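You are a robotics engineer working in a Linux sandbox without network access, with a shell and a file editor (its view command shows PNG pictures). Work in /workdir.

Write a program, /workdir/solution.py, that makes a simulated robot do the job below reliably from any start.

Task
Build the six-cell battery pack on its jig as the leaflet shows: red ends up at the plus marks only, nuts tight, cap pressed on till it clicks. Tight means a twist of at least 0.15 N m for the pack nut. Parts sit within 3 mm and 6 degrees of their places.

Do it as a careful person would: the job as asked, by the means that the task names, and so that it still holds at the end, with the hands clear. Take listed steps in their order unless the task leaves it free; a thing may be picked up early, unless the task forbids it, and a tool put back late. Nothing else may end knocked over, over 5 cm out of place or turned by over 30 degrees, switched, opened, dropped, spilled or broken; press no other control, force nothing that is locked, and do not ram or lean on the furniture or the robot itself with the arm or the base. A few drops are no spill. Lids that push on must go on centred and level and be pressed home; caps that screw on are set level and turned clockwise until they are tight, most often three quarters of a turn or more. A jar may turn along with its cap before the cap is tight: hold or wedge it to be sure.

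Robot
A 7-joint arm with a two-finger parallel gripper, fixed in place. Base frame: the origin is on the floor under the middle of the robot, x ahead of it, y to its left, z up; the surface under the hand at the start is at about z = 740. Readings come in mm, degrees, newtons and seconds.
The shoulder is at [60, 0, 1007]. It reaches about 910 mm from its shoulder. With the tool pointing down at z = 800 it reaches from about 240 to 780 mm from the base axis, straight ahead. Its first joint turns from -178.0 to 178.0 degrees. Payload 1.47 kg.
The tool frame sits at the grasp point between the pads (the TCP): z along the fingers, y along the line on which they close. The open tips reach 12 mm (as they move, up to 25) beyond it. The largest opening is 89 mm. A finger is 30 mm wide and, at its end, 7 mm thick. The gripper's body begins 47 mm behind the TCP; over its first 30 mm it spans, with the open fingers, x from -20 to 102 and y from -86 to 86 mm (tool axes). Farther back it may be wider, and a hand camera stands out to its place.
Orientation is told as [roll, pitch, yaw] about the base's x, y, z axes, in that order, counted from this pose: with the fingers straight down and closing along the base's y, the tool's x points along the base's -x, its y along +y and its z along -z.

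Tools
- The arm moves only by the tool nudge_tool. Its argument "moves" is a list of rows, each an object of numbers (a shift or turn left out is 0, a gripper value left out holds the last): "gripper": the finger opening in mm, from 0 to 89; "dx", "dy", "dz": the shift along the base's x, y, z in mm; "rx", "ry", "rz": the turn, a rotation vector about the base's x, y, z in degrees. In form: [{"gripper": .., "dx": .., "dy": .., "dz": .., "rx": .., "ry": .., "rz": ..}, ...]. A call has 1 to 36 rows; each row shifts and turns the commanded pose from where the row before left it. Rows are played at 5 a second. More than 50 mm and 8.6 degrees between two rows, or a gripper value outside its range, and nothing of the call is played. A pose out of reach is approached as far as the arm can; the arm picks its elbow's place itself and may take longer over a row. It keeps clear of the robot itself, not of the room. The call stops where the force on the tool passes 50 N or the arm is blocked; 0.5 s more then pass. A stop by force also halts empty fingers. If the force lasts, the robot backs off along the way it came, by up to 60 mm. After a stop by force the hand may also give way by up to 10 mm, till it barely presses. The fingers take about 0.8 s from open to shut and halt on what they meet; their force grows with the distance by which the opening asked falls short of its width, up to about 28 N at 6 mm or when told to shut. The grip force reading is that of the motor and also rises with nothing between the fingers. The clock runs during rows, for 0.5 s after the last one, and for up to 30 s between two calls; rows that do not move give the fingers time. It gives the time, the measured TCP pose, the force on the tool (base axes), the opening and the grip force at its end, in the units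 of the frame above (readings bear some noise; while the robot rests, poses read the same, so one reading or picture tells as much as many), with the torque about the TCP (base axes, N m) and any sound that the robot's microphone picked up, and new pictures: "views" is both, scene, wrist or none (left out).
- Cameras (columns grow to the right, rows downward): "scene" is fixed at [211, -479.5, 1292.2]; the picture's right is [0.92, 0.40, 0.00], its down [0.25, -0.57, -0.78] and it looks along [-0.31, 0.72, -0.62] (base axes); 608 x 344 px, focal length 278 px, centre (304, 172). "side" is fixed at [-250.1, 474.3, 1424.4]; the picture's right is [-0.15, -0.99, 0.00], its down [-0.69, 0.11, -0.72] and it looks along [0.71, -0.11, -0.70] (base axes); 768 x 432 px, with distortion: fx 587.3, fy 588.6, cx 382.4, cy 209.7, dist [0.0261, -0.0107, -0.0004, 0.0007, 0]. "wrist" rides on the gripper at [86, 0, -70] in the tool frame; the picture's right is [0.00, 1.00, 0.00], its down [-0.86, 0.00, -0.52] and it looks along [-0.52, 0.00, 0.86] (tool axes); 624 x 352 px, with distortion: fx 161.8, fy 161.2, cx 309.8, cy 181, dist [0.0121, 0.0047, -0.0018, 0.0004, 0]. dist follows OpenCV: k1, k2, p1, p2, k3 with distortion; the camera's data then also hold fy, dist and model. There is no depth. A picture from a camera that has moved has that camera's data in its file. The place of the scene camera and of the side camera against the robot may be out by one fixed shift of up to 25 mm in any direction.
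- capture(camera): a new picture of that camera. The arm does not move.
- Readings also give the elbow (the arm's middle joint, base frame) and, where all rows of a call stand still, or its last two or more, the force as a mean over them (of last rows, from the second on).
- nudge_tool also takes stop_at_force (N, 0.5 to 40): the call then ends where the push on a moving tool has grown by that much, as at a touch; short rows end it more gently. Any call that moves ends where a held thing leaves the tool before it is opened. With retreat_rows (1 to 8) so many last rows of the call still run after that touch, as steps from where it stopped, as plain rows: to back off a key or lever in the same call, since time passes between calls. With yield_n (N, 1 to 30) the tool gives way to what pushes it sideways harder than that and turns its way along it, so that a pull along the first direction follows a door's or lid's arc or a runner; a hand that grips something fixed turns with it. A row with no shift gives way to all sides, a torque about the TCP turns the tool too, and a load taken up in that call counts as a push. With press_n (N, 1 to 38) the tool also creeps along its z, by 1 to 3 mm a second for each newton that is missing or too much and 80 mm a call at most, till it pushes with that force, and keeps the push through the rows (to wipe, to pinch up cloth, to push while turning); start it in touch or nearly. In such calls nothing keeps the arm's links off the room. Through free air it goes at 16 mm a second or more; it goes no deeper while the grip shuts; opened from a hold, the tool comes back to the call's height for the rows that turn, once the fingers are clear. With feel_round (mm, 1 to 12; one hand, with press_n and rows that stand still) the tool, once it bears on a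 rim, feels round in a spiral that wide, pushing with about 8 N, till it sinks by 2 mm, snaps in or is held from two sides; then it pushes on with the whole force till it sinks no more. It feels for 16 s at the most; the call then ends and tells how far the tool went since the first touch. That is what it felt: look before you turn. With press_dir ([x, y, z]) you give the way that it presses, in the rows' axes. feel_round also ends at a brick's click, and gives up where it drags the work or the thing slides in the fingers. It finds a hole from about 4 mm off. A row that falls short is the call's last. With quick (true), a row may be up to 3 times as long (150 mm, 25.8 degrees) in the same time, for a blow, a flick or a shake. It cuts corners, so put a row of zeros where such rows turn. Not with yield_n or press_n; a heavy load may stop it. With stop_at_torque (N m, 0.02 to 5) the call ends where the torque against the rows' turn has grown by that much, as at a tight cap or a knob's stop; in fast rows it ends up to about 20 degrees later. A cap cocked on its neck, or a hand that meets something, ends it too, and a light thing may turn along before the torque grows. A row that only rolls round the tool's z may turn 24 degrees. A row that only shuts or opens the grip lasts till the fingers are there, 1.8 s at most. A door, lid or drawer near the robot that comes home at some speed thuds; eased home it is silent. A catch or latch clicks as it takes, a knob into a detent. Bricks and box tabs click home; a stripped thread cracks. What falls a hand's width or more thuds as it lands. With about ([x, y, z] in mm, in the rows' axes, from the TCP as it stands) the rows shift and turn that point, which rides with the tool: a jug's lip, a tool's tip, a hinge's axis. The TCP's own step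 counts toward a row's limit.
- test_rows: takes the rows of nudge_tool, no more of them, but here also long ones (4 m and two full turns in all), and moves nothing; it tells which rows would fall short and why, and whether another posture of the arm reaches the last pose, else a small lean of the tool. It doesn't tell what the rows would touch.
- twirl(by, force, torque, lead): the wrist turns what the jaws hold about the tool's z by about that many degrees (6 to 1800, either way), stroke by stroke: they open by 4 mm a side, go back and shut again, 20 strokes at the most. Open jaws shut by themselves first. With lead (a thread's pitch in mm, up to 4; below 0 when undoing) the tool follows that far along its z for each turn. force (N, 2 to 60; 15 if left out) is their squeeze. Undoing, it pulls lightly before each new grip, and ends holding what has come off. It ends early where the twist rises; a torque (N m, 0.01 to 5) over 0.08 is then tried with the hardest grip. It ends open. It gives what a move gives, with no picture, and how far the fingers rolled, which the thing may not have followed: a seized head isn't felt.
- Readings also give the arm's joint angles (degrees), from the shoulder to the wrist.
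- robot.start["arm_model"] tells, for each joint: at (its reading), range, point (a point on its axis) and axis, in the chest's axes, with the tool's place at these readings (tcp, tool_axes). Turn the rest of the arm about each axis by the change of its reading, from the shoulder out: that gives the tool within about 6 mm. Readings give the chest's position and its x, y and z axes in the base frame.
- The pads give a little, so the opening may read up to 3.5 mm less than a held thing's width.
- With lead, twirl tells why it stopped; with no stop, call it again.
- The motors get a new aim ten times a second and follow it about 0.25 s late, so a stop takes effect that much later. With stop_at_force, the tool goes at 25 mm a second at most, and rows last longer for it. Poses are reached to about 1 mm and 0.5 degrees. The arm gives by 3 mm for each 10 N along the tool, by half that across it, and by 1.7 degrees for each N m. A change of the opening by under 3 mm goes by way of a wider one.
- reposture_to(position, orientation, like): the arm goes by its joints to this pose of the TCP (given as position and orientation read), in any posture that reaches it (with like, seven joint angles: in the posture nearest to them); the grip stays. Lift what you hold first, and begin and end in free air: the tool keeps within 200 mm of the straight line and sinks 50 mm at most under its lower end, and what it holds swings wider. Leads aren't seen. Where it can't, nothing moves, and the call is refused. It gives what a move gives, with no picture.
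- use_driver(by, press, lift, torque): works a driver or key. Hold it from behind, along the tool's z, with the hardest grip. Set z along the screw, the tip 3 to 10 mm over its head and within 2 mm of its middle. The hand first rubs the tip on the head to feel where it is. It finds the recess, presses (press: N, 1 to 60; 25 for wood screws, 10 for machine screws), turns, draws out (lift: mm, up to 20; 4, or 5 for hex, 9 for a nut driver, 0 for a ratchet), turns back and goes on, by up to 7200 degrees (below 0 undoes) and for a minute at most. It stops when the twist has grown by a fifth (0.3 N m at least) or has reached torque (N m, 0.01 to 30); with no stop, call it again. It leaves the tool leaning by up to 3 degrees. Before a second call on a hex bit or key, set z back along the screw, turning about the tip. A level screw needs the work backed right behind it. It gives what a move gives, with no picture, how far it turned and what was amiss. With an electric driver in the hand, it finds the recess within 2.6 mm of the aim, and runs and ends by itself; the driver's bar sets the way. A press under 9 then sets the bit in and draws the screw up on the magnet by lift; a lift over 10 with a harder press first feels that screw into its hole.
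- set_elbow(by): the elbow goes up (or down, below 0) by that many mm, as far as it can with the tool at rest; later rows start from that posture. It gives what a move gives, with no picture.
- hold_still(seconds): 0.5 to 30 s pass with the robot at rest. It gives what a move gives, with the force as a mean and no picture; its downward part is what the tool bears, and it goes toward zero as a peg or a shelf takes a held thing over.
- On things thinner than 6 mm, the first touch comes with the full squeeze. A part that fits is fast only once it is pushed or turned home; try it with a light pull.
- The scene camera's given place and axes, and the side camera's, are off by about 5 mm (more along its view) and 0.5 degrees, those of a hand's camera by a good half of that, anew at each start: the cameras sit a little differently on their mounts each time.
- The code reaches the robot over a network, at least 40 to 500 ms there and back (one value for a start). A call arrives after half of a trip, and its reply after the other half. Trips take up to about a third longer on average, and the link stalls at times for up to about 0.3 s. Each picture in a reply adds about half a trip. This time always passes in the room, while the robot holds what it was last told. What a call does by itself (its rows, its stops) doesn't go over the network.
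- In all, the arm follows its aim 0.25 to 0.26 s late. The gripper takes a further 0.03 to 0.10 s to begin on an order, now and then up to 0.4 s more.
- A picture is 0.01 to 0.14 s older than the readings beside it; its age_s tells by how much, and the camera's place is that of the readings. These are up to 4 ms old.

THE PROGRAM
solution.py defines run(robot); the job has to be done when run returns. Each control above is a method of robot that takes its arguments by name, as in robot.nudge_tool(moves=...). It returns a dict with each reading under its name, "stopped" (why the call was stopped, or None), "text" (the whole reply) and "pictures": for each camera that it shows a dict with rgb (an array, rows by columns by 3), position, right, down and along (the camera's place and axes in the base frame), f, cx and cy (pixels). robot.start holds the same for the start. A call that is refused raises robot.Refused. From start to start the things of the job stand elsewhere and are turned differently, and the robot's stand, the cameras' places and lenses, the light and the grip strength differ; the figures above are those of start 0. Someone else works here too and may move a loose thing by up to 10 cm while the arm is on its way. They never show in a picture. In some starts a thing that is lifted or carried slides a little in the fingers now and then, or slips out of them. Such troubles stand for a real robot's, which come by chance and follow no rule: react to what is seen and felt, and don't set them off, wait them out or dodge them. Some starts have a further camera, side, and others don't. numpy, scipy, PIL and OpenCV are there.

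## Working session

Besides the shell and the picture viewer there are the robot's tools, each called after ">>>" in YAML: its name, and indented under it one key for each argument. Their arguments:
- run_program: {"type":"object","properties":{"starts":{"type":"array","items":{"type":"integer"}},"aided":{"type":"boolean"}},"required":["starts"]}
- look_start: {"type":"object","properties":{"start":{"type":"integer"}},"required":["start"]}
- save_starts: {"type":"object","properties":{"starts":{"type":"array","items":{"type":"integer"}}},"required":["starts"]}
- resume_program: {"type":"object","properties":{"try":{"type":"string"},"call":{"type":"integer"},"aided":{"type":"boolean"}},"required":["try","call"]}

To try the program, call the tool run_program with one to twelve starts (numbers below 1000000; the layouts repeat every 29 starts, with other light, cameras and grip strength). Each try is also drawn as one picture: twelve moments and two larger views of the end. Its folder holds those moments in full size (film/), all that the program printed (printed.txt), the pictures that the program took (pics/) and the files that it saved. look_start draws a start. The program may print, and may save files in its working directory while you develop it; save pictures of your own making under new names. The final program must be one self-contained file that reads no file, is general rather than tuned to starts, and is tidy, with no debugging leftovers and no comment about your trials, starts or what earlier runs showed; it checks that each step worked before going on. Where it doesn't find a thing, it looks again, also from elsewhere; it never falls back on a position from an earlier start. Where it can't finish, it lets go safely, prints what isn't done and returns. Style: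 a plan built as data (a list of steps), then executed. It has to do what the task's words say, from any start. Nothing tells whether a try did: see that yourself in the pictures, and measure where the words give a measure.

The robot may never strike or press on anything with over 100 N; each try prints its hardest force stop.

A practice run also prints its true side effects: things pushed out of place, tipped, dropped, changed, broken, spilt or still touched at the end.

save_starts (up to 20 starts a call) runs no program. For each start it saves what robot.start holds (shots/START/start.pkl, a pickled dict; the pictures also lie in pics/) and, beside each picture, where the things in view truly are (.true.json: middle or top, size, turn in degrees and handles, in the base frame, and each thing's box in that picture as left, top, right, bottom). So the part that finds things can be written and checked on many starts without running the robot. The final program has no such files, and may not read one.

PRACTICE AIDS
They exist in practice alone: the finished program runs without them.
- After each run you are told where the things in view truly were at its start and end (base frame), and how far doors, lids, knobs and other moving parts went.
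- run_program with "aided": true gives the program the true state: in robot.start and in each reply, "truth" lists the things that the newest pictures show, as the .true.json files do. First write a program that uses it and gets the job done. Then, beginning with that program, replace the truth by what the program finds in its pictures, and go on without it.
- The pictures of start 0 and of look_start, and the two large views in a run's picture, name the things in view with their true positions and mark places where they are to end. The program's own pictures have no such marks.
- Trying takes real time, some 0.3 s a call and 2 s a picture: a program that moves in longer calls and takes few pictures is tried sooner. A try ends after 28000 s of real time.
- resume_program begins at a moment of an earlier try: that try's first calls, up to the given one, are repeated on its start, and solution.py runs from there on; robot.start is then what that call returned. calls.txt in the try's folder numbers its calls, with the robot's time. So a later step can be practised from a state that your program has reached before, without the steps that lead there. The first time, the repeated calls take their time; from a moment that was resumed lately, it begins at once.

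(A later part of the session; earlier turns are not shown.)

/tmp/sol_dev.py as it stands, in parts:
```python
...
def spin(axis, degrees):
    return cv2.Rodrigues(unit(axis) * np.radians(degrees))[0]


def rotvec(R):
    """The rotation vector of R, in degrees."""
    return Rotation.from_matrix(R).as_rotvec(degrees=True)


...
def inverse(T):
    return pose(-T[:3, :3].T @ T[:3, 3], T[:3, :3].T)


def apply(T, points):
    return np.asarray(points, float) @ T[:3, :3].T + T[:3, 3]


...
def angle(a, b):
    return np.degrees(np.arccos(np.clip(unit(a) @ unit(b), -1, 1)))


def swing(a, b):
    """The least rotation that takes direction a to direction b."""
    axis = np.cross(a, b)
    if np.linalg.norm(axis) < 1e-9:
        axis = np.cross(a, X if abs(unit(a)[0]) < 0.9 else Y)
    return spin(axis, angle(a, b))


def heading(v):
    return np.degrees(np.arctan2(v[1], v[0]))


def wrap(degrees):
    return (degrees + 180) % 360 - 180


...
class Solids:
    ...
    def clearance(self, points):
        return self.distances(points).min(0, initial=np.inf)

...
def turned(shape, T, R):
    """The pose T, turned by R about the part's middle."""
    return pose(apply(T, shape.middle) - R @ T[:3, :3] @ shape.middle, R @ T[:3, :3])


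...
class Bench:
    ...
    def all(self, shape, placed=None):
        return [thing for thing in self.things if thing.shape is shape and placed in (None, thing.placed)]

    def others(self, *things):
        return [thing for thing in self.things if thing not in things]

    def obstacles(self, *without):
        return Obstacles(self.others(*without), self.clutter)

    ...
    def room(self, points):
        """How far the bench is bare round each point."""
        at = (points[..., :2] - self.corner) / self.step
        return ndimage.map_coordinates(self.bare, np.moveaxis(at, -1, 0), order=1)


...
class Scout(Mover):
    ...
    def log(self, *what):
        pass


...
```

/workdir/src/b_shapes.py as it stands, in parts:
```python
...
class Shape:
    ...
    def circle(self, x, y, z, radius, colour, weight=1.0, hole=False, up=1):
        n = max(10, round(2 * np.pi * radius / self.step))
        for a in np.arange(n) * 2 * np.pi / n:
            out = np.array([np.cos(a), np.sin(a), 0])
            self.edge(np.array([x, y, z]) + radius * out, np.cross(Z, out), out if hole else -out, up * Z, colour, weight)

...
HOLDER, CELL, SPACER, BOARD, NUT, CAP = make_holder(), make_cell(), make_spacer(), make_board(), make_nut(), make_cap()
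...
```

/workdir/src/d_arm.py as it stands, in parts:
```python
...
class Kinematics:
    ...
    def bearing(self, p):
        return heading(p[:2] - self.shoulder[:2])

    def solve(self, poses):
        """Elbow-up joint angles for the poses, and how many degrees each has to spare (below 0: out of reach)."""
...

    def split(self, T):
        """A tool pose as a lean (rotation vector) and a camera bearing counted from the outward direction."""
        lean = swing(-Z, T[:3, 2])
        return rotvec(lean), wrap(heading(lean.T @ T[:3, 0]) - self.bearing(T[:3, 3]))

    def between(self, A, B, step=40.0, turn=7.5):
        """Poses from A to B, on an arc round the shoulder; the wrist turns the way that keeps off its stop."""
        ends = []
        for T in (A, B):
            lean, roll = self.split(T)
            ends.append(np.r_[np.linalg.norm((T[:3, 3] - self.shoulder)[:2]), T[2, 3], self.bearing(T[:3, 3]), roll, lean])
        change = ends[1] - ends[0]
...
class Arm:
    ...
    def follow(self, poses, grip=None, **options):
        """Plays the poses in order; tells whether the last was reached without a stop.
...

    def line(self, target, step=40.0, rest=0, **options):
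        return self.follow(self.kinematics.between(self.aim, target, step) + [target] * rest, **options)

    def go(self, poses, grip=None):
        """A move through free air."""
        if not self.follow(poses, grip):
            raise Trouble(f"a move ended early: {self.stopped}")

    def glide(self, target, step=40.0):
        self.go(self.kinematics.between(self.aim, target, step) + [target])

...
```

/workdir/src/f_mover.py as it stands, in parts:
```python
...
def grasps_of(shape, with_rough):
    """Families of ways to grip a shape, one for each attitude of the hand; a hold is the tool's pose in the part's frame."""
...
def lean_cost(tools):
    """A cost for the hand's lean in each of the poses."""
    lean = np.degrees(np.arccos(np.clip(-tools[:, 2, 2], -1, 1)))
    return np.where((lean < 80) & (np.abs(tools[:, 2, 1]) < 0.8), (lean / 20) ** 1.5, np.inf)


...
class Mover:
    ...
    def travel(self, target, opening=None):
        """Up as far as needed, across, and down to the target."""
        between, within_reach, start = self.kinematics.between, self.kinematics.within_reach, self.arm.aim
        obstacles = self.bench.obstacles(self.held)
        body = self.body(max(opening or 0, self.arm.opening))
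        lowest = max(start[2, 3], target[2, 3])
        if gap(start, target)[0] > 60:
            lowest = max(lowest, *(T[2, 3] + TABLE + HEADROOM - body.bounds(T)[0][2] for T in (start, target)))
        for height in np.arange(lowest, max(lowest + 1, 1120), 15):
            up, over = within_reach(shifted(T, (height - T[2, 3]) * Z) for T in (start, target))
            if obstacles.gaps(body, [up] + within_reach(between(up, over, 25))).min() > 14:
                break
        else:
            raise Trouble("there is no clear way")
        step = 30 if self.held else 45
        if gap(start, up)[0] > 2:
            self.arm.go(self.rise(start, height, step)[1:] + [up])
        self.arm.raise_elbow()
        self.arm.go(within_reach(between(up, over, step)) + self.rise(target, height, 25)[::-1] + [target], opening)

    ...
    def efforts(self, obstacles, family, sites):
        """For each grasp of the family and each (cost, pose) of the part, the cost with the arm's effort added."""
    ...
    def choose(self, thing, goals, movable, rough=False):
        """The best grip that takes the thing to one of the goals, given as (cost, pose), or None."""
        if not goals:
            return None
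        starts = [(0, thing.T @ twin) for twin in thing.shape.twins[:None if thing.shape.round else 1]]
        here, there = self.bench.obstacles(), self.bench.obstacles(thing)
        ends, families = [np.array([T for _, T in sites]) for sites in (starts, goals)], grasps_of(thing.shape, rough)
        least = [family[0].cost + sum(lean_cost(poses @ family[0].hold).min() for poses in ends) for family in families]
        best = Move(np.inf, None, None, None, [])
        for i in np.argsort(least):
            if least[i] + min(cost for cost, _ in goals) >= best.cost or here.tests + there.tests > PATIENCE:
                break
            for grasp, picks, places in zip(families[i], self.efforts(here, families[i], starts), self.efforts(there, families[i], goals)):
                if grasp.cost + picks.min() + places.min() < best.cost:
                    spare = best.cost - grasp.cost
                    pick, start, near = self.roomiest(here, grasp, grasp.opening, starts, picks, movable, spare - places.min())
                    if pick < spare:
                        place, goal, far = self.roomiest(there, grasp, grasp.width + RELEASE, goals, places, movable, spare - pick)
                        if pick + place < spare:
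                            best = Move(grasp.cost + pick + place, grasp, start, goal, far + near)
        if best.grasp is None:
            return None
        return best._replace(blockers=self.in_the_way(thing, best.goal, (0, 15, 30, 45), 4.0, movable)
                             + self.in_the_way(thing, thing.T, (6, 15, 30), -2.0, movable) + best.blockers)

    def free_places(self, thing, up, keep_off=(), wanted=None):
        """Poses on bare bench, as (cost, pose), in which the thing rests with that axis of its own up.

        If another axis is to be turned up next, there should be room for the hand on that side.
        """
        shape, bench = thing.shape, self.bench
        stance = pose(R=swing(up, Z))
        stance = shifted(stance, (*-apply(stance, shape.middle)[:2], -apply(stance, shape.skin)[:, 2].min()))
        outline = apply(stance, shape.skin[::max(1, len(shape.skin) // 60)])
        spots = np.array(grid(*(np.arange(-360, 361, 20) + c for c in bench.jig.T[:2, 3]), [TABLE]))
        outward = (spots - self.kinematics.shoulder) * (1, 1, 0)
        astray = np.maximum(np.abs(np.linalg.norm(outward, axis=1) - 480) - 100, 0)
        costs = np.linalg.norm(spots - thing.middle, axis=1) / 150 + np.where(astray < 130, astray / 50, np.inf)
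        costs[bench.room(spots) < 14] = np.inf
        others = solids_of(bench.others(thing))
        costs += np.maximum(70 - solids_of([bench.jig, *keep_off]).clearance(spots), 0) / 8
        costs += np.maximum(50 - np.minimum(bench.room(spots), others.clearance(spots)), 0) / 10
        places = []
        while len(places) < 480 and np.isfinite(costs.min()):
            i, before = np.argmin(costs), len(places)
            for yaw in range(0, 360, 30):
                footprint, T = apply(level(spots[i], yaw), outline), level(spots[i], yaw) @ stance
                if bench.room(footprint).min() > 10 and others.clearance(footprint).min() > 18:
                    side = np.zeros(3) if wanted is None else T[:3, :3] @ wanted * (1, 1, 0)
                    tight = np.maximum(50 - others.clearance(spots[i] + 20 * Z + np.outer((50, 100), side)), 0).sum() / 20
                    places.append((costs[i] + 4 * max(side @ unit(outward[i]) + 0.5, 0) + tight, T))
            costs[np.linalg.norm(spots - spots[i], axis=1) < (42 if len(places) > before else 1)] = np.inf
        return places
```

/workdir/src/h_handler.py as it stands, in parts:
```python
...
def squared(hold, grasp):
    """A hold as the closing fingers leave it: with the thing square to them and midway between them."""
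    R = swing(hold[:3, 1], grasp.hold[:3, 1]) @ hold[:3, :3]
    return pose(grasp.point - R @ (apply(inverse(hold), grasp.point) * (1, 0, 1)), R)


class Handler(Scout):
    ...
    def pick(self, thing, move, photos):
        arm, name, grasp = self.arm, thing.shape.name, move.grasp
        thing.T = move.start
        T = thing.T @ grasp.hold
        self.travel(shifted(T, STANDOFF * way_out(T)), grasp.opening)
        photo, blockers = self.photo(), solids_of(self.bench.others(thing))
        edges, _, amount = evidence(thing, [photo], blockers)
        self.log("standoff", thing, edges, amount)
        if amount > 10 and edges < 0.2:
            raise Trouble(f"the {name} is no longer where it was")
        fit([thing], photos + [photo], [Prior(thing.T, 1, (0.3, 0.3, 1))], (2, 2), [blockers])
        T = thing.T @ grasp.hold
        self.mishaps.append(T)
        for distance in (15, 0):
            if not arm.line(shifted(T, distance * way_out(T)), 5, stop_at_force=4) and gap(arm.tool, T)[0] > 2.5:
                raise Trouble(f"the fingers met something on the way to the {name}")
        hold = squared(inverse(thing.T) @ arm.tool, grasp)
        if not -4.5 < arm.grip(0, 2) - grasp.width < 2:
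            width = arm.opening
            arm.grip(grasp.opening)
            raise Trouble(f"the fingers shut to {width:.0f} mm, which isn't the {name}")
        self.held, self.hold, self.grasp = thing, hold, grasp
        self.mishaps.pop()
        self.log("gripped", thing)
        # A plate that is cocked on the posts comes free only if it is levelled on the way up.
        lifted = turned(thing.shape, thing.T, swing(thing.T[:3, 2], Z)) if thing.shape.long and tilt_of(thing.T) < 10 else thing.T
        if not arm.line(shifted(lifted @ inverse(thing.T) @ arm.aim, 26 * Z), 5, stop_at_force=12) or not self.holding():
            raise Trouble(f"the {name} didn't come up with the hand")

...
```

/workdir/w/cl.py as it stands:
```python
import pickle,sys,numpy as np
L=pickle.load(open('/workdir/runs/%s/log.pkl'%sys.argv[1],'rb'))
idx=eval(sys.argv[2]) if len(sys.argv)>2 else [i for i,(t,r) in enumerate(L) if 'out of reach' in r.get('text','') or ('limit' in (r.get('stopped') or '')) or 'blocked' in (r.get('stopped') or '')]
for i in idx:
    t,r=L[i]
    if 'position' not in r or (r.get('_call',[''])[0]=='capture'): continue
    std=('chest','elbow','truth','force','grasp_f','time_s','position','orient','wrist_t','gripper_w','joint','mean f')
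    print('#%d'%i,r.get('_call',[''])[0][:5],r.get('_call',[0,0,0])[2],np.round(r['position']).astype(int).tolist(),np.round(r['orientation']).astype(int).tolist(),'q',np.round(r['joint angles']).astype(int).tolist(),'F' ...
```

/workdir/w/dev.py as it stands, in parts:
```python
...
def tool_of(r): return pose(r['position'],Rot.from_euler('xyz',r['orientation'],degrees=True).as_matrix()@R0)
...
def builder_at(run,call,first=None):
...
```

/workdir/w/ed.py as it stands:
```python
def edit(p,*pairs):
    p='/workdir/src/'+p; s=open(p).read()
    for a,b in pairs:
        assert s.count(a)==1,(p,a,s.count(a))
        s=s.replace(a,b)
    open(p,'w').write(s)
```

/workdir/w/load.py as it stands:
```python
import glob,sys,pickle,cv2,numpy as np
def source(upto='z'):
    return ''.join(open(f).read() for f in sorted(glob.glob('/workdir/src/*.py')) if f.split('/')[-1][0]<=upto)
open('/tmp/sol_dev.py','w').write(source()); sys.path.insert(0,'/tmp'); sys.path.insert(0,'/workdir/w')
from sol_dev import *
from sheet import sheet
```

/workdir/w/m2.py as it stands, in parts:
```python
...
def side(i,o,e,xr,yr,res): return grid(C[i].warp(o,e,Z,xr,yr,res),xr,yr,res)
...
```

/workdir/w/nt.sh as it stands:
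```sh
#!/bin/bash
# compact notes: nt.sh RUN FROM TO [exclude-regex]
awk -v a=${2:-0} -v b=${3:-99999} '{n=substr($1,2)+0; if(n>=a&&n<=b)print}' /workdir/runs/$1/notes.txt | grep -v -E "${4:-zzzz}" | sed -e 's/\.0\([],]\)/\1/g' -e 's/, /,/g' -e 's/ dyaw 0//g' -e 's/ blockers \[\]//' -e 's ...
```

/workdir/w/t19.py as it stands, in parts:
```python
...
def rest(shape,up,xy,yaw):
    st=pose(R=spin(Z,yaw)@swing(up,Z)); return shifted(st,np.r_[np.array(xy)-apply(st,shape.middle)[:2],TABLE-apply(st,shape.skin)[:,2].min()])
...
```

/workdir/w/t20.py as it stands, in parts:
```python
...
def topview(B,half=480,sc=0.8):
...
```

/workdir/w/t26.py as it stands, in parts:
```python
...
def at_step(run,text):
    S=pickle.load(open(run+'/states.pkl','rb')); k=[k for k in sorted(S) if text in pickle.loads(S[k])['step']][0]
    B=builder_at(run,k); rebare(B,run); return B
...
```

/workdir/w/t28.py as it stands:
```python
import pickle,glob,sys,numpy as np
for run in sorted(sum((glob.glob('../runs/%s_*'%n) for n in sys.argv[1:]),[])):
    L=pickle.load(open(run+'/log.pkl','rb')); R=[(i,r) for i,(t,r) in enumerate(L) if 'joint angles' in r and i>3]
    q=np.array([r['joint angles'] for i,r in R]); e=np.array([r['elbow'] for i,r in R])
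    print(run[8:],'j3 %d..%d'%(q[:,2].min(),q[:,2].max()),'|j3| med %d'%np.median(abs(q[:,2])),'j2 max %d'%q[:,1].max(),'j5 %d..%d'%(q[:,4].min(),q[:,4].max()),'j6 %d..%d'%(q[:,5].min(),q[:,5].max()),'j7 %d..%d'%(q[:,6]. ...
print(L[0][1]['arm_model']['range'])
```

```bash
cd /workdir/w; ./nt.sh 032_start9 0 110 'track|standoff|gripped|marks'; python3 cl.py 032_start9 "range(1,50)" | grep -B1 -A1 set_e | cut -c1-150 | head -40; python3 t28.py 032
```

```text
#0 t129 === put the holder in the jig
#7 t140 examine cell at [370,160,781]: 0.78/1.03 [370,160,781] d[1.2 0.8 0.5] tilt 180/180
#14 t156 examine holder at [544,-29,784]: 
#28 t199 examine holder at [600,-26,770]: 0.61/0.53 [599,-26,770] d[0.5 0.4 0.3] dyaw -0 tilt 68/69
#34 t212 move none
#34 t212 move none
#34 t212 move none
#34 t212 move none
#34 t212 move none
#34 t212 move cost 19.6 grasp 6.9 open 44 tilt 25>54 goal [573,-342,749]
#44 t239 hold 0.71>0.67 d [0.4,0.1,1.1] r [0.1,-0.2,-0.3] w 25.9 truth d[ 0.   1.4 -0.4] dyaw -0 tilt 37/37
#48 t244 lower err [-0.5,-0.7,-0.6] F [0.2,-0.3,0.6]
#53 t252 !! a move ended early: the pose is out of reach.
#54 t254 !! Freeing the hand: the hand can't draw back: the pose is out of reach.
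#55 t255 !! Freeing the hand: the hand can't draw back: the pose is out of reach.
#61 t271 examine holder at [585,-320,783]: 0.75/0.78 [571,-348,784] d[ 0.7 -0.4  1. ] dyaw -0 tilt 0/0
#65 t281 examine holder at [571,-348,784]: 0.76/0.63 [571,-348,784] d[ 1.3 -0.4  0.7] dyaw -0 tilt 0/0
#67 t285 move cost 6.8 grasp 1.9 open 48 tilt 12>12 goal [426,-60,748]
#76 t306 hold 0.83>0.67 d [-0.5,1,-0.8] r [0.2,0.2,0.1] w 30.0 truth d[1.2 0.9 1. ] tilt 0/0
#80 t311 lower err [0.9,-0.8,11.2] F [-0.9,1.4,-0.5]
#82 t316 lower err [0.5,-0.5,0.7] F [0.9,0.2,-1.5]
#85 t319 sits 0.74 off 0.3 lean 0.1 d[1.2 0.1 0.5] tilt 0/0
#94 t344 pack [0.3  0.59 0.02] yaw -0.10 tilt 0.00 [0.56,0.05,0.53,0.06,0.55,0.03]
#94 t344 === put in cell 1 with its red end up
#99 t353 examine cell at [360,108,781]: 0.74/0.91 [360,108,780] d[ 1.2  0.4 -0.3] tilt 0/0
#99 t353 move cost 1.9 grasp 0.5 open 39 tilt 0>0 goal [427,-0,787]
#108 t370 hold 0.54>0.36 d [-0,-0,-1.4] r [0,0,-0] w 20.7 truth d[-0.2  1.7  1.5] tilt 0/0
#1 nudge 2 [552, -21, 863] [0, -15, -127] q [-44, 29, 54, 108, -36, 70, -28] F [0, 0, 0] w89 
#2 set_e 0 [552, -21, 862] [0, -15, -127] q [-30, 23, 36, 109, -26, 66, -34] F [0, -1, 0] w89 out of reach, approached as far as the arm can: row 1
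#3 nudge 10 [362, 158, 851] [0, 0, -153] q [-16, -19, 45, 152, 20, 43, -14] F [0, 0, 0] w89 
#5 set_e 0 [363, 158, 851] [0, 0, -153] q [-1, -16, 30, 152, 11, 42, -8] F [1, 1, 0] w89 out of reach, approached as far as the arm can: row 1
#6 nudge 20 [370, 151, 852] [0, -15, 95] q [-13, -17, 33, 154, 36, 43, 77] F [0, 2, 0] w89 
#8 nudge 2 [371, 150, 860] [0, -15, 95] q [-13, -18, 32, 153, 36, 45, 77] F [0, 0, 0] w89 
#9 set_e 0 [371, 150, 860] [0, -15, 95] q [-13, -18, 32, 153, 36, 45, 77] F [-1, 0, 0] w89 out of reach, approached as far as the arm can: row 1
#10 nudge 16 [517, -12, 824] [0, 20, 148] q [-29, 5, 27, 143, -41, 18, 67] F [0, 0, 1] w89 
--
#27 nudge 27 [579, -14, 830] [0, -15, -99] q [-24, 25, 31, 111, -34, 56, -55] F [0, 0, 1] w89 
#29 set_e 0 [579, -14, 830] [0, -15, -99] q [-15, 23, 21, 112, -29, 54, -58] F [0, 0, 0] w89 out of reach, approached as far as the arm can: row 1
#30 nudge 9 [574, -33, 818] [0, 0, -127] q [-23, 21, 20, 117, -11, 43, -50] F [0, -1, 0] w89 
032_start9 j3 -18..136 |j3| med 17 j2 max 117 j5 -83..50 j6 16..102 j7 -176..107 elbow zmin 900 reach 8
[[-175.0, 175.0], [-116.0, 118.0], [-175.0, 175.0], [-3.0, 181.0], [-175.0, 175.0], [-95.0, 178.0], [-175.0, 175.0]]
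```

```bash
cd /workdir/w; python3 cl.py 032_start9 "range(35,58)" | cut -c1-120; python3 - <<'EOF'
from dev import *
B=builder_at('../runs/026_start9',50); L=pickle.load(open('../runs/032_start9/log.pkl','rb'))
for i in (42,43,50,51,52):
    j,s=B.kinematics.solve(tool_of(L[i][1])); print(i,j.round(),s.round(),B.kinematics.split(tool_of(L[i][1])))
print(L[2][1]['text'][:300])
EOF
```

```text
#35 nudge 4 [554, 6, 945] [0, 20, 122] q [-11, 0, 19, 124, -24, 50, 80] F [1, 0, 0] w89 
#36 nudge 28 [545, -14, 824] [22, -11, -100] q [-8, 9, 7, 138, -52, 19, -35] F [0, -1, 0] w44 
#38 nudge 6 [557, -14, 798] [22, -11, -100] q [-10, 15, 8, 135, -60, 18, -29] F [0, -1, 0] w44 
#39 nudge 4 [563, -16, 785] [22, -11, -100] q [-9, 18, 7, 133, -63, 17, -26] F [0, 0, -1] w44 
#40 nudge 2 [563, -16, 784] [22, -11, -100] q [-9, 18, 7, 133, -63, 17, -26] F [0, -1, 0] w26 
#41 nudge 6 [561, -17, 810] [22, -11, -100] q [-11, 14, 9, 134, -56, 19, -32] F [0, 0, -1] w26 
#42 nudge 7 [560, -14, 964] [22, -11, -100] q [-12, -6, 15, 131, -23, 37, -63] F [0, 0, -2] w26 
#43 nudge 28 [561, -354, 802] [54, -7, -40] q [-102, 94, 83, 89, -41, 60, -175] F [0, 0, -1] w26 
#45 nudge 1 [561, -352, 802] [54, -7, -39] q [-102, 94, 83, 88, -41, 61, -176] F [1, 0, -2] w26 
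#46 nudge 4 [560, -352, 789] [54, -7, -39] q [-102, 95, 83, 88, -43, 61, -176] F [0, 0, -1] w26 
#47 nudge 3 [560, -351, 781] [53, -7, -39] q [-102, 97, 83, 88, -44, 61, -175] F [0, 0, -1] w26 
#48 nudge 7 [560, -353, 776] [54, -7, -39] q [-102, 98, 83, 87, -45, 61, -176] F [0, 0, 1] w26 stopped in row 4: the for
#49 nudge 2 [560, -353, 776] [54, -7, -40] q [-102, 98, 83, 87, -45, 61, -176] F [1, 0, 1] w37 
#50 nudge 5 [543, -381, 798] [54, -7, -40] q [-103, 98, 87, 83, -46, 67, -176] F [1, 0, 0] w37 
#51 nudge 4 [545, -379, 897] [54, -7, -40] q [-103, 92, 94, 84, -42, 72, -169] F [0, -1, 0] w37 
#52 set_e 0 [544, -379, 897] [54, -7, -40] q [-103, 84, 86, 85, -31, 67, -175] F [0, 0, 0] w37 out of reach, approached 
#53 nudge 36 [544, -377, 896] [47, -21, -26] q [-92, 118, 128, 83, -79, 97, -175] F [0, 0, 0] w89 out of reach, approach
#54 nudge 5 [543, -387, 906] [47, -20, -27] q [-89, 118, 133, 80, -81, 100, -175] F [1, -1, 0] w89 out of reach, approac
#55 nudge 5 [541, -395, 912] [47, -20, -27] q [-87, 118, 137, 77, -83, 103, -176] F [-1, 0, 0] w89 out of reach, approac
#56 nudge 4 [541, -394, 1001] [47, -20, -27] q [-87, 104, 133, 72, -72, 101, -172] F [0, 0, -1] w89 
#57 repos 0 [369, -254, 1020] [0, 10, 141] q [-39, -23, 0, 134, 0, 59, 0] F [0, 0, 0] w89 
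42 [[  3.  -6.   0. 131. -25.  38. -61.]] [39.] (array([-14.36262441, -20.2541797 ,   0.        ]), np.float64(83.26420781275954))
43 [[-52.  47.   0.  87.  59.  70. 131.]] [19.] (array([ 38.00056655, -38.13151887,   0.        ]), np.float64(179.03364454131724))
50 [[-55.  50.   0.  82.  56.  73. 131.]] [19.] (array([ 38.48295315, -37.85146368,   0.        ]), np.float64(-178.08903907264278))
51 [[-55.  40.   0.  83.  54.  79. 139.]] [11.] (array([ 38.54895777, -37.78424064,   0.        ]), np.float64(-178.2741278590007))
52 [[-55.  40.   0.  83.  54.  79. 139.]] [11.] (array([ 38.54895777, -37.78424064,   0.        ]), np.float64(-178.19982927974428))
time_s: 131.2
position: [552.3, -20.9, 862.3]
orientation: [-0.5, -15.2, -127.1]
force: [-0.3, -0.6, 0.5]
wrist_torque: [-0.02, 0.0, 0.0]
gripper_width: 88.6
grasp_force: 0.0
joint angles: [-30.1, 22.7, 36.3, 109.0, -26.4, 66.1, -33.9]
elbow: [206.4, -47.8, 1259.6]
out of reach, approached as far as
```

```bash
cd /workdir/w; grep -n "between" ../src/*.py | cut -c1-170; python3 - <<'EOF'
from ed import edit
edit('d_arm.py',
('''    def split(self, T):
        """A tool pose as a lean (rotation vector) and a camera bearing counted from the outward direction."""
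        lean = swing(-Z, T[:3, 2])
        return rotvec(lean), wrap(heading(lean.T @ T[:3, 0]) - self.bearing(T[:3, 3]))

    def between(self, A, B, step=40.0, turn=7.5):
        """Poses from A to B, on an arc round the shoulder; the wrist turns the way that keeps off its stop."""
        ends = []
        for T in (A, B):
            lean, roll = self.split(T)
''','''    def split(self, T, wrist):
        """A tool pose as a lean (rotation vector) and a camera bearing from the outward direction that suits the wrist angle."""
        lean = swing(-Z, T[:3, 2])
        return rotvec(lean), wrap(heading(lean.T @ T[:3, 0]) - self.bearing(T[:3, 3]) + wrist) - wrist

    def between(self, A, B, wrist, step, turn=7.5):
        """Poses from A to B, on an arc round the shoulder; from its angle at A, the wrist turns the way that keeps off its stop."""
        ends = []
        for T, angle_there in ((A, wrist), (B, self.solve(B)[0][0, 6])):
            lean, roll = self.split(T, angle_there)
'''),
('''    def line(self, target, step=40.0, rest=0, **options):
        return self.follow(self.kinematics.between(self.aim, target, step) + [target] * rest, **options)
''','''    def between(self, A, B, step):
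        return self.kinematics.between(A, B, self.reading["joint angles"][6], step)

    def line(self, target, step=40.0, rest=0, **options):
        return self.follow(self.between(self.aim, target, step) + [target] * rest, **options)
'''),
('self.go(self.kinematics.between(self.aim, target, step) + [target])','self.go(self.between(self.aim, target, step) + [target])'))
edit('f_mover.py',('between, within_reach, start = self.kinematics.between,','between, within_reach, start = self.arm.between,'))
EOF
sed -n '/def travel/,/def crowding/p' ../src/f_mover.py
```

```text
../src/a_geom.py:61:    """Distance (mm) and angle (degrees) between two poses."""
../src/d_arm.py:94:    def between(self, A, B, step=40.0, turn=7.5):
../src/d_arm.py:184:        return self.follow(self.kinematics.between(self.aim, target, step) + [target] * rest, **options)
../src/d_arm.py:192:        self.go(self.kinematics.between(self.aim, target, step) + [target])
../src/f_mover.py:36:    """The most upward direction in which the fingers slide off what is between them."""
../src/f_mover.py:60:        between, within_reach, start = self.kinematics.between, self.kinematics.within_reach, self.arm.aim
../src/f_mover.py:68:            if obstacles.gaps(body, [up] + within_reach(between(up, over, 25))).min() > 14:
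../src/f_mover.py:76:        self.arm.go(within_reach(between(up, over, step)) + self.rise(target, height, 25)[::-1] + [target], opening)
../src/h_handler.py:10:    """A hold as the closing fingers leave it: with the thing square to them and midway between them."""
../src/h_handler.py:66:        """Looks at the held thing, corrects the hold if it has slid or turned between the pads, and gives the photo."""
    def travel(self, target, opening=None):
        """Up as far as needed, across, and down to the target."""
        between, within_reach, start = self.arm.between, self.kinematics.within_reach, self.arm.aim
        obstacles = self.bench.obstacles(self.held)
        body = self.body(max(opening or 0, self.arm.opening))
        lowest = max(start[2, 3], target[2, 3])
        if gap(start, target)[0] > 60:
            lowest = max(lowest, *(T[2, 3] + TABLE + HEADROOM - body.bounds(T)[0][2] for T in (start, target)))
        for height in np.arange(lowest, max(lowest + 1, 1120), 15):
            up, over = within_reach(shifted(T, (height - T[2, 3]) * Z) for T in (start, target))
            if obstacles.gaps(body, [up] + within_reach(between(up, over, 25))).min() > 14:
                break
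        else:
            raise Trouble("there is no clear way")
        step = 30 if self.held else 45
        if gap(start, up)[0] > 2:
            self.arm.go(self.rise(start, height, step)[1:] + [up])
        self.arm.raise_elbow()
        self.arm.go(within_reach(between(up, over, step)) + self.rise(target, height, 25)[::-1] + [target], opening)

    def crowding(self, obstacles, T, grasp, opening, movable):
```

```bash
cd /workdir/w; python3 - <<'EOF'
from ed import edit
edit('f_mover.py',
('''        costs += np.maximum(50 - np.minimum(bench.room(spots), others.clearance(spots)), 0) / 10
''','''        costs += np.maximum(50 - np.minimum(bench.room(spots), others.clearance(spots)), 0) / 10
        if wanted is not None:
            costs += np.maximum(150 - bench.obstacles(thing).tree.query(spots + 130 * Z)[0], 0) / 12
            if angle(thing.T[:3, :3] @ up, Z) < 20:
                costs += 10 * (np.linalg.norm(spots - thing.middle, axis=1) < 40)
'''),
('''        If another axis is to be turned up next, there should be room for the hand on that side.
''','''        If another axis is to be turned up next, there should be room for a leaning hand, most of all on that side.
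'''))
EOF
(python3 t26.py 1 6 nut cap holder > /tmp/a1.txt 2>&1 &) ; timeout 570 python3 t26.py 2 6 board cell > /tmp/a2.txt 2>&1; sleep 100; cat /tmp/a1.txt /tmp/a2.txt | awk '{print}' | grep -v -E "OK [12] " | cut -c1-120; cat /tmp/a?.txt | wc -l
```

```text
nut [-0. -0. -1.] 030_start22 [ -7. 143.] OK 3 15s 180>180 180>107 90>0
cap [-0. -0. -1.] 029_start21 [ 61. -61.] OK 3 14s 180>120 90>25 0>0
cap [-0. -0. -1.] 030_start63 [-140.  149.] OK 3 11s 180>90 90>90 90>0
cap [0. 1. 0.] 029_start18 [-94.  71.] FAIL 1 14s 13.9s none
holder [0. 1. 0.] 030_start63 [-30. 106.] FAIL 5 20s 90>90 90>90 90>90 90>90 90>90
board [ 0.  -0.8 -0.6] 030_start28 [  2. 129.] FAIL 1 8s 7.9s none
board [ 0.  -0.8 -0.6] 029_start17 [-99. 119.] FAIL 1 5s 5.4s none
board [ 0.  -0.8 -0.6] 029_start17 [ 78. 117.] FAIL 1 5s 5.2s none
board [-0. -0. -1.] 030_start27 [-82.  75.] OK 3 5s 180>150 129>50 0>0
board [-0. -0. -1.] 030_start24 [-121. -134.] OK 3 7s 180>150 129>50 0>0
board [-0. -0. -1.] 029_start21 [ -6. 134.] OK 3 7s 180>150 129>50 0>0
board [-0. -0. -1.] 030_start28 [-87. 107.] OK 3 7s 180>150 129>50 0>0
board [-0. -0. -1.] 029_start21 [ 21. 133.] OK 3 4s 180>150 129>50 0>0
board [-0. -0. -1.] 030_start27 [-117.  122.] OK 3 4s 180>150 129>50 0>0
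cell [0. 0. 1.] 029_start16 [-187.  108.] OK 3 7s 0>90 90>180 180>180
cell [0. 0. 1.] 029_start16 [198. 129.] OK 3 7s 0>90 90>180 180>180
66
```

```bash
cd /workdir/w; cat > t27.py <<'EOF'
from t26 import *
from t20 import topview
ims=[]
for run,step,shape,up,xy,ax in (('030_start63','holder',HOLDER,Y,(-30,106),HOLDER.leans[3]),('029_start18','cap',CAP,Y,(-94,71),Y)):
    B=at_step('../runs/'+run,step); th=B.bench.all(shape,False)[0]; th.T=rest(shape,up,apply(B.bench.jig.T,(*xy,0))[:2],-45)
    im,px=topview(B,480,0.7); print(ax)
    pl=B.free_places(th,ax,wanted=Z); print(len(pl))
    for c,T in pl: cv2.circle(im,px(apply(T,shape.middle)),3,(0,255,0))
    cv2.circle(im,px(th.middle),5,(0,0,255)); ims.append(im)
    ob=B.bench.obstacles(th); here=B.bench.obstacles()
    for fam in grasps_of(shape,True):
        st=[(0,th.T@tw) for tw in shape.twins[:None if shape.round else 1]]
        a=B.efforts(here,fam,st); 
        if not np.isfinite(a).any(): continue
        b=B.efforts(ob,fam,pl); tools=np.array([T for _,T in pl])@fam[0].hold
        if np.isfinite(lean_cost(tools)).any() and fam[0].point[0]==0: print(fam[0].hold[:3,2].round(2),fam[0].hold[:3,0].round(2),np.isfinite(a).sum(),np.isfinite(b).any(0).sum(),np.isfinite(b).sum(),np.degrees(np.arccos(-tools[0,2,2])).round())
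    print(B.choose(th,pl,[],True))
cv2.imwrite('o1.png',np.hstack(ims))
EOF
python3 t27.py | cut -c1-150 | head -50
```

```text
[ 0.         -0.60181502  0.79863551]
10
None
[0. 1. 0.]
438
[ 0. -1.  0.] [ 0. -0. -1.] 40 359 14360 0.0
[ 0.   -0.98 -0.21] [ 0.    0.21 -0.98] 28 330 9240 12.0
[-0. -1.  0.] [ 1. -0.  0.] 20 363 7260 0.0
[ 0.21 -0.98  0.  ] [ 0.98  0.21 -0.  ] 10 333 3330 12.0
[-0.21 -0.98  0.  ] [ 0.98 -0.21  0.  ] 10 347 3470 12.0
[ 0.42 -0.91  0.  ] [ 0.91  0.42 -0.  ] 4 293 1172 25.0
[-0.42 -0.91  0.  ] [ 0.91 -0.42  0.  ] 4 321 1284 25.0
[-0.77 -0.64  0.  ] [-0.64  0.77  0.  ] 2 164 328 50.0
[-0. -1.  0.] [-1.  0.  0.] 20 363 7260 0.0
[ 0.21 -0.98  0.  ] [-0.98 -0.21  0.  ] 10 348 3480 12.0
[-0.21 -0.98  0.  ] [-0.98  0.21  0.  ] 10 333 3330 12.0
[ 0.42 -0.91  0.  ] [-0.91 -0.42  0.  ] 4 320 1280 25.0
[-0.42 -0.91  0.  ] [-0.91  0.42  0.  ] 4 294 1176 25.0
[-0.64 -0.77  0.  ] [-0.77  0.64  0.  ] 2 238 476 40.0
Move(cost=np.float64(33.53652424536487), grasp=Grasp(cost=11.999999999999998, hold=array([[ 0.90630779,  0.        ,  0.42261826, -5.69028988],
       [ 0.42261826,  0.        , -0.90630779, 24.03387395],
       [-0.        ,  1.        ,  0.        ,  8.        ],
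       [ 0.        ,  0.        ,  0.        ,  1.        ]]), point=array([0., 0., 8.]), width=15.6, opening=33.6), start=array([[ 7.07106781e-01,  4
         4.01715156e+02],
       [-7.07106781e-01,  4.32978028e-17, -7.07106781e-01,
         5.92450566e+02],
       [ 0.00000000e+00,  1.00000000e+00,  6.12323400e-17,
         7.46800000e+02],
       [ 0.00000000e+00,  0.00000000e+00,  0.00000000e+00,
         1.00000000e+00]]), goal=array([[ 8.66025404e-01, -3.06161700e-17,  5.00000000e-01,
         1.28585930e+02],
       [ 5.00000000e-01,  5.30287619e-17, -8.66025404e-01,
         5.77020686e+02],
       [ 0.00000000e+00,  1.00000000e+00,  6.12323400e-17,
         7.46800000e+02],
       [ 0.00000000e+00,  0.00000000e+00,  0.00000000e+00,
         1.00000000e+00]]), blockers=[])
```

View /workdir/w/o1.png

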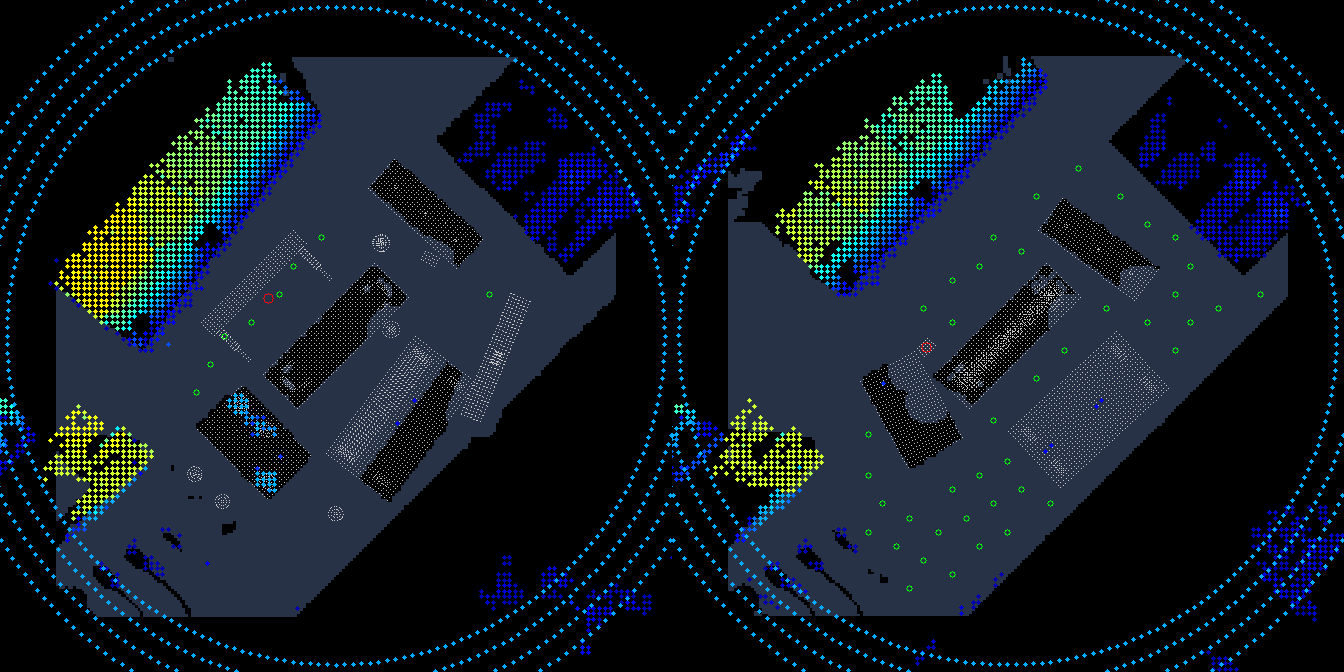

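```bash
cd /workdir/w; python3 - <<'EOF'
from ed import edit
edit('f_mover.py',
('for yaw in range(0, 360, 30):\n                footprint','for yaw in heading(bench.jig.T[:3, 0]) + np.arange(0, 360, 30):\n                footprint'),
('''        """The best grip that takes the thing to one of the goals, given as (cost, pose), or None."""
''','''        """The best grip that takes the thing to one of the goals, given as (cost, pose), or None.

        In a rough grip, the closing fingers may turn a small thing square to themselves.
        """
'''),
('''        here, there = self.bench.obstacles(), self.bench.obstacles(thing)
''','''        if rough and thing.shape.small and not thing.shape.round:
            starts += [(3 + abs(yaw) / 5, turned(thing.shape, thing.T, spin(Z, yaw))) for yaw in (15, -15, 30, -30)]
        here, there = self.bench.obstacles(), self.bench.obstacles(thing)
'''))
edit('h_handler.py',
('''        thing.T = move.start
        T = thing.T @ grasp.hold
        self.travel''','''        change, T = inverse(thing.T) @ move.start, move.start @ grasp.hold
        self.travel'''),
('''        T = thing.T @ grasp.hold
        self.mishaps.append(T)
''','''        start = thing.T @ change
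        T = start @ grasp.hold
        self.mishaps.append(T)
'''),
('hold = squared(inverse(thing.T) @ arm.tool, grasp)','hold = squared(inverse(start) @ arm.tool, grasp)'),
('''        self.held, self.hold, self.grasp = thing, hold, grasp
''','''        self.held, self.hold, self.grasp, thing.T = thing, hold, grasp, start
'''))
EOF
(python3 t26.py 1 6 nut cap holder > /tmp/a1.txt 2>&1 &) ; timeout 570 python3 t26.py 3 25 holder > /tmp/a2.txt 2>&1; sleep 120; cat /tmp/a1.txt /tmp/a2.txt | awk '{print}' | grep -v -E "OK [12] " | cut -c1-120; cat /tmp/a?.txt | wc -l
```

```text
nut [-0. -0. -1.] 030_start22 [ -7. 143.] OK 3 15s 180>180 180>107 90>0
cap [-0. -0. -1.] 029_start21 [ 61. -61.] OK 3 9s 180>90 90>0 0>0
cap [-0. -0. -1.] 030_start63 [-140.  149.] OK 3 6s 180>90 90>0 0>0
cap [-0. -0. -1.] 029_start20 [-180. -121.] OK 3 7s 180>90 90>0 0>0
holder [0. 1. 0.] 030_start63 [-204.   92.] OK 3 7s 90>90 90>37 0>0
holder [0. 1. 0.] 029_start17 [139. 113.] OK 3 7s 90>90 90>37 0>0
holder [0. 1. 0.] 029_start21 [-191.  129.] OK 3 7s 90>90 90>37 0>0
61
```

```bash
cd /workdir/w; python3 - <<'EOF'
from ed import edit
edit('f_mover.py',('np.abs(tools[:, 2, 1]) < 0.8)','np.abs(tools[:, 2, 1]) < 0.85)'))
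import pickle
L=pickle.load(open('../runs/031_start9/log.pkl','rb')); last=None
for i,(t,r) in enumerate(L):
    for x in r.get('truth',[]):
        if 'leaflet' in x['name'] and (x['centre'],x['yaw'])!=last: last=(x['centre'],x['yaw']); print(i,last)
EOF
./nt.sh 031_start9 128 215 'track|standoff|gripped'
```

```text
0 ([734.0, -97.0, 873.0], -85.0)
65 ([726.0, -94.0, 873.0], -88.0)
92 ([724.0, -94.0, 873.0], -88.0)
#128 t401 lower err [0.4,0.7,21] F [-0.7,0.3,1]
#130 t405 lower err [-0.7,0.8,1] F [-0.2,0.9,1]
#133 t409 sits 0.53 off 0.4 lean 0.0 d[ 0.7  0.3 -0.5] tilt 0/0
#133 t409 === put in cell 2 with its red end up
#139 t422 examine cell at [439,255,776]: 0.81/0.74 [439,255,775] d[ 0.8 -0.3  0.3] tilt 0/0
#139 t422 move cost 3.8 grasp 0.9 open 39 tilt 12>12 goal [426,-48,787]
#147 t436 !! a move ended early: stopped in row 8: the held thing left the tool
#153 t448 examine cell at [462,146,794]: 0.44/0.73 [383,264,751] d[0.8 0.7 0.1] tilt 90/90
#158 t458 examine cell at [383,264,751]: 0.70/1.03 [383,264,751] d[ 1.   0.6 -0. ] tilt 90/90
#163 t469 examine cell at [462,88,781]: 0.59/0.88 [462,88,781] d[1.3 0.2 0.6] tilt 180/180
#168 t478 examine cell at [411,98,781]: 0.76/1.05 [411,98,781] d[1.  0.3 0.6] tilt 180/180
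#173 t488 examine cell at [370,159,781]: 0.67/0.95 [370,159,781] d[1.3 0.5 0.9] tilt 180/180
#178 t497 examine cell at [660,156,776]: 0.77/0.85 [660,155,775] d[ 1.   0.5 -0.1] tilt 0/0
#178 t497 move cost 2.9 grasp 0.9 open 39 tilt 12>12 goal [426,-48,787]
#187 t517 hold 0.64>0.47 d [-0,0,-0] r [-0,-0,0] w 20.6 truth d[0.2 0.4 0.1] tilt 0/1
#191 t524 lower err [-1.7,-0,1] F [0.1,-0.7,0]
#194 t528 sits 0.71 off 1.1 lean 0.1 d[ 0.6 -0.1 -0.5] tilt 0/0
#194 t528 === put in cell 3 with its red end up
#199 t538 examine cell at [383,264,751]: 0.68/1.02 [383,263,751] d[ 1.   0.4 -0.1] tilt 90/90
#199 t538 move cost 24.3 grasp 6.8 open 39 tilt 140>50 goal [427,-96,787]
#208 t562 hold 0.81>0.76 d [0,0,0] r [-0,-0,0] w 20.6 truth d[ 0.4 -0.3 -0.9] tilt 0/0
#212 t570 lower err [0.9,-0.3,0] F [-1.1,0.5,0.5]
#215 t573 sits 0.54 off 0.8 lean 0.0 d[ 0.9  0.4 -0.5] tilt 0/0
#215 t573 === put in cell 1 with its red end down
```

```bash
cd /workdir/w; python3 - <<'EOF'
import pickle
L=pickle.load(open('../runs/031_start9/log.pkl','rb'))
print([(i,x['centre'][0]) for i,(t,r) in enumerate(L[:95]) if r.get('pictures') for x in r.get('truth',[]) if 'leaflet' in x['name']])
print([i for i,(t,r) in enumerate(L[:95]) if r.get('pictures')])
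EOF
python3 cl.py 031_start9 "list(range(6,14))+list(range(49,67))+list(range(72,93))" | cut -c1-100
```

```text
[(8, 734.0), (11, 734.0), (13, 734.0), (16, 734.0), (19, 734.0), (22, 734.0), (25, 734.0), (50, 734.0), (52, 734.0), (93, 724.0)]
[3, 5, 8, 11, 13, 16, 19, 22, 25, 32, 46, 48, 50, 52, 55, 58, 60, 67, 76, 78, 80, 82, 84, 86, 93]
#6 nudge 2 [371, 151, 861] [0, -15, 95] q [-48, -36, 64, 150, 56, 61, 62] F [0, -1, 0] w89 
#7 nudge 16 [517, -11, 825] [0, 20, 148] q [-98, -23, 105, 144, 30, 17, 14] F [-1, 0, 0] w89 
#9 nudge 5 [518, -14, 966] [0, 20, 148] q [-68, -32, 65, 135, 27, 44, 12] F [0, 0, 0] w89 
#10 nudge 26 [549, -20, 830] [0, -15, -100] q [-51, 31, 60, 117, -48, 62, -45] F [0, -2, 0] w89 
#12 nudge 4 [578, -19, 831] [0, -15, -100] q [-46, 35, 57, 110, -49, 65, -46] F [0, 0, -1] w89 
#49 nudge 9 [593, -302, 827] [0, 0, 65] q [-20, 37, -12, 90, 9, 54, 80] F [0, 0, 0] w89 
#51 nudge 20 [597, -313, 827] [0, -15, 177] q [-31, 51, 5, 62, -10, 80, -22] F [0, 0, 0] w89 
#53 nudge 2 [599, -311, 860] [0, -15, 177] q [-30, 50, 5, 59, -10, 85, -22] F [0, 0, 0] w89 
#54 nudge 18 [486, -249, 811] [0, -15, -99] q [-42, 17, 16, 126, -32, 38, -82] F [0, 0, 0] w89 
#56 nudge 3 [485, -249, 860] [0, -15, -99] q [-43, 11, 18, 125, -26, 44, -87] F [0, 0, 0] w89 
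#57 nudge 9 [582, -330, 843] [0, 0, -127] q [-45, 37, 17, 88, -12, 57, -78] F [0, 0, 1] w89 
#59 nudge 17 [579, -321, 822] [0, 12, 146] q [-32, 29, 0, 106, 0, 32, 3] F [0, 0, 0] w44 
#61 nudge 5 [579, -321, 799] [0, 12, 146] q [-32, 32, 0, 107, 0, 30, 3] F [0, 0, 0] w44 
#62 nudge 4 [581, -321, 782] [0, 12, 146] q [-31, 34, 0, 106, 0, 28, 3] F [-1, 0, 0] w44 
#63 nudge 2 [581, -321, 782] [0, 12, 146] q [-32, 34, 0, 106, 0, 28, 3] F [1, 0, 0] w26 
#64 nudge 6 [581, -320, 808] [0, 12, 146] q [-31, 31, 0, 106, 0, 31, 3] F [0, 0, -1] w26 
#65 nudge 3 [581, -319, 855] [0, 12, 146] q [-31, 26, 0, 105, 0, 37, 3] F [0, 0, -1] w26 
#66 nudge 13 [560, -352, 800] [-52, 7, 141] q [-68, 48, 22, 89, 43, 60, -43] F [0, 0, -2] w26 
#72 nudge 2 [563, -354, 776] [-52, 7, 141] q [-67, 52, 22, 88, 43, 59, -44] F [-1, 0, 0] w37 
#73 nudge 5 [547, -381, 802] [-52, 7, 141] q [-69, 51, 21, 84, 41, 64, -43] F [0, 0, 0] w36 
#74 nudge 4 [548, -381, 897] [-52, 7, 141] q [-70, 41, 21, 84, 41, 71, -36] F [0, 0, -1] w36 
#75 nudge 13 [569, -324, 834] [0, 0, 147] q [-36, 33, 5, 93, -3, 53, 2] F [0, 0, -1] w88 
#77 nudge 20 [571, -335, 834] [0, -15, 36] q [-31, 33, -8, 96, 25, 49, 91] F [0, 0, 0] w88 
#79 nudge 9 [574, -336, 831] [0, 0, 61] q [-25, 36, -10, 89, 8, 55, 81] F [0, 0, 0] w88 
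#81 nudge 20 [579, -346, 831] [0, -15, 174] q [-35, 51, 6, 62, -11, 81, -21] F [0, 1, 0] w88 
#83 nudge 13 [586, -326, 828] [0, -15, -128] q [-38, 41, 15, 83, -28, 63, -64] F [-1, 0, 0] w88 
#85 nudge 17 [568, -346, 811] [0, 12, 149] q [-41, 32, 8, 105, -6, 32, 1] F [0, 0, -1] w48 
#87 nudge 5 [568, -345, 789] [0, 12, 149] q [-41, 34, 8, 105, -6, 30, 1] F [0, 0, 0] w48 
#88 nudge 4 [569, -344, 773] [0, 12, 149] q [-41, 36, 7, 105, -6, 28, 1] F [1, 0, 0] w48 
#89 nudge 2 [569, -344, 773] [0, 12, 149] q [-41, 36, 7, 105, -6, 28, 1] F [-1, 0, 0] w30 
#90 nudge 6 [568, -345, 800] [0, 12, 149] q [-42, 33, 8, 105, -6, 31, 0] F [0, 1, -2] w30 
#91 nudge 8 [564, -345, 997] [0, 12, 149] q [-41, 18, 8, 93, -2, 57, -2] F [0, 0, -2] w30 
#92 nudge 29 [425, -62, 817] [0, 12, -90] q [-32, -1, 17, 146, 19, 40, -120] F [0, 0, -1] w30 
```

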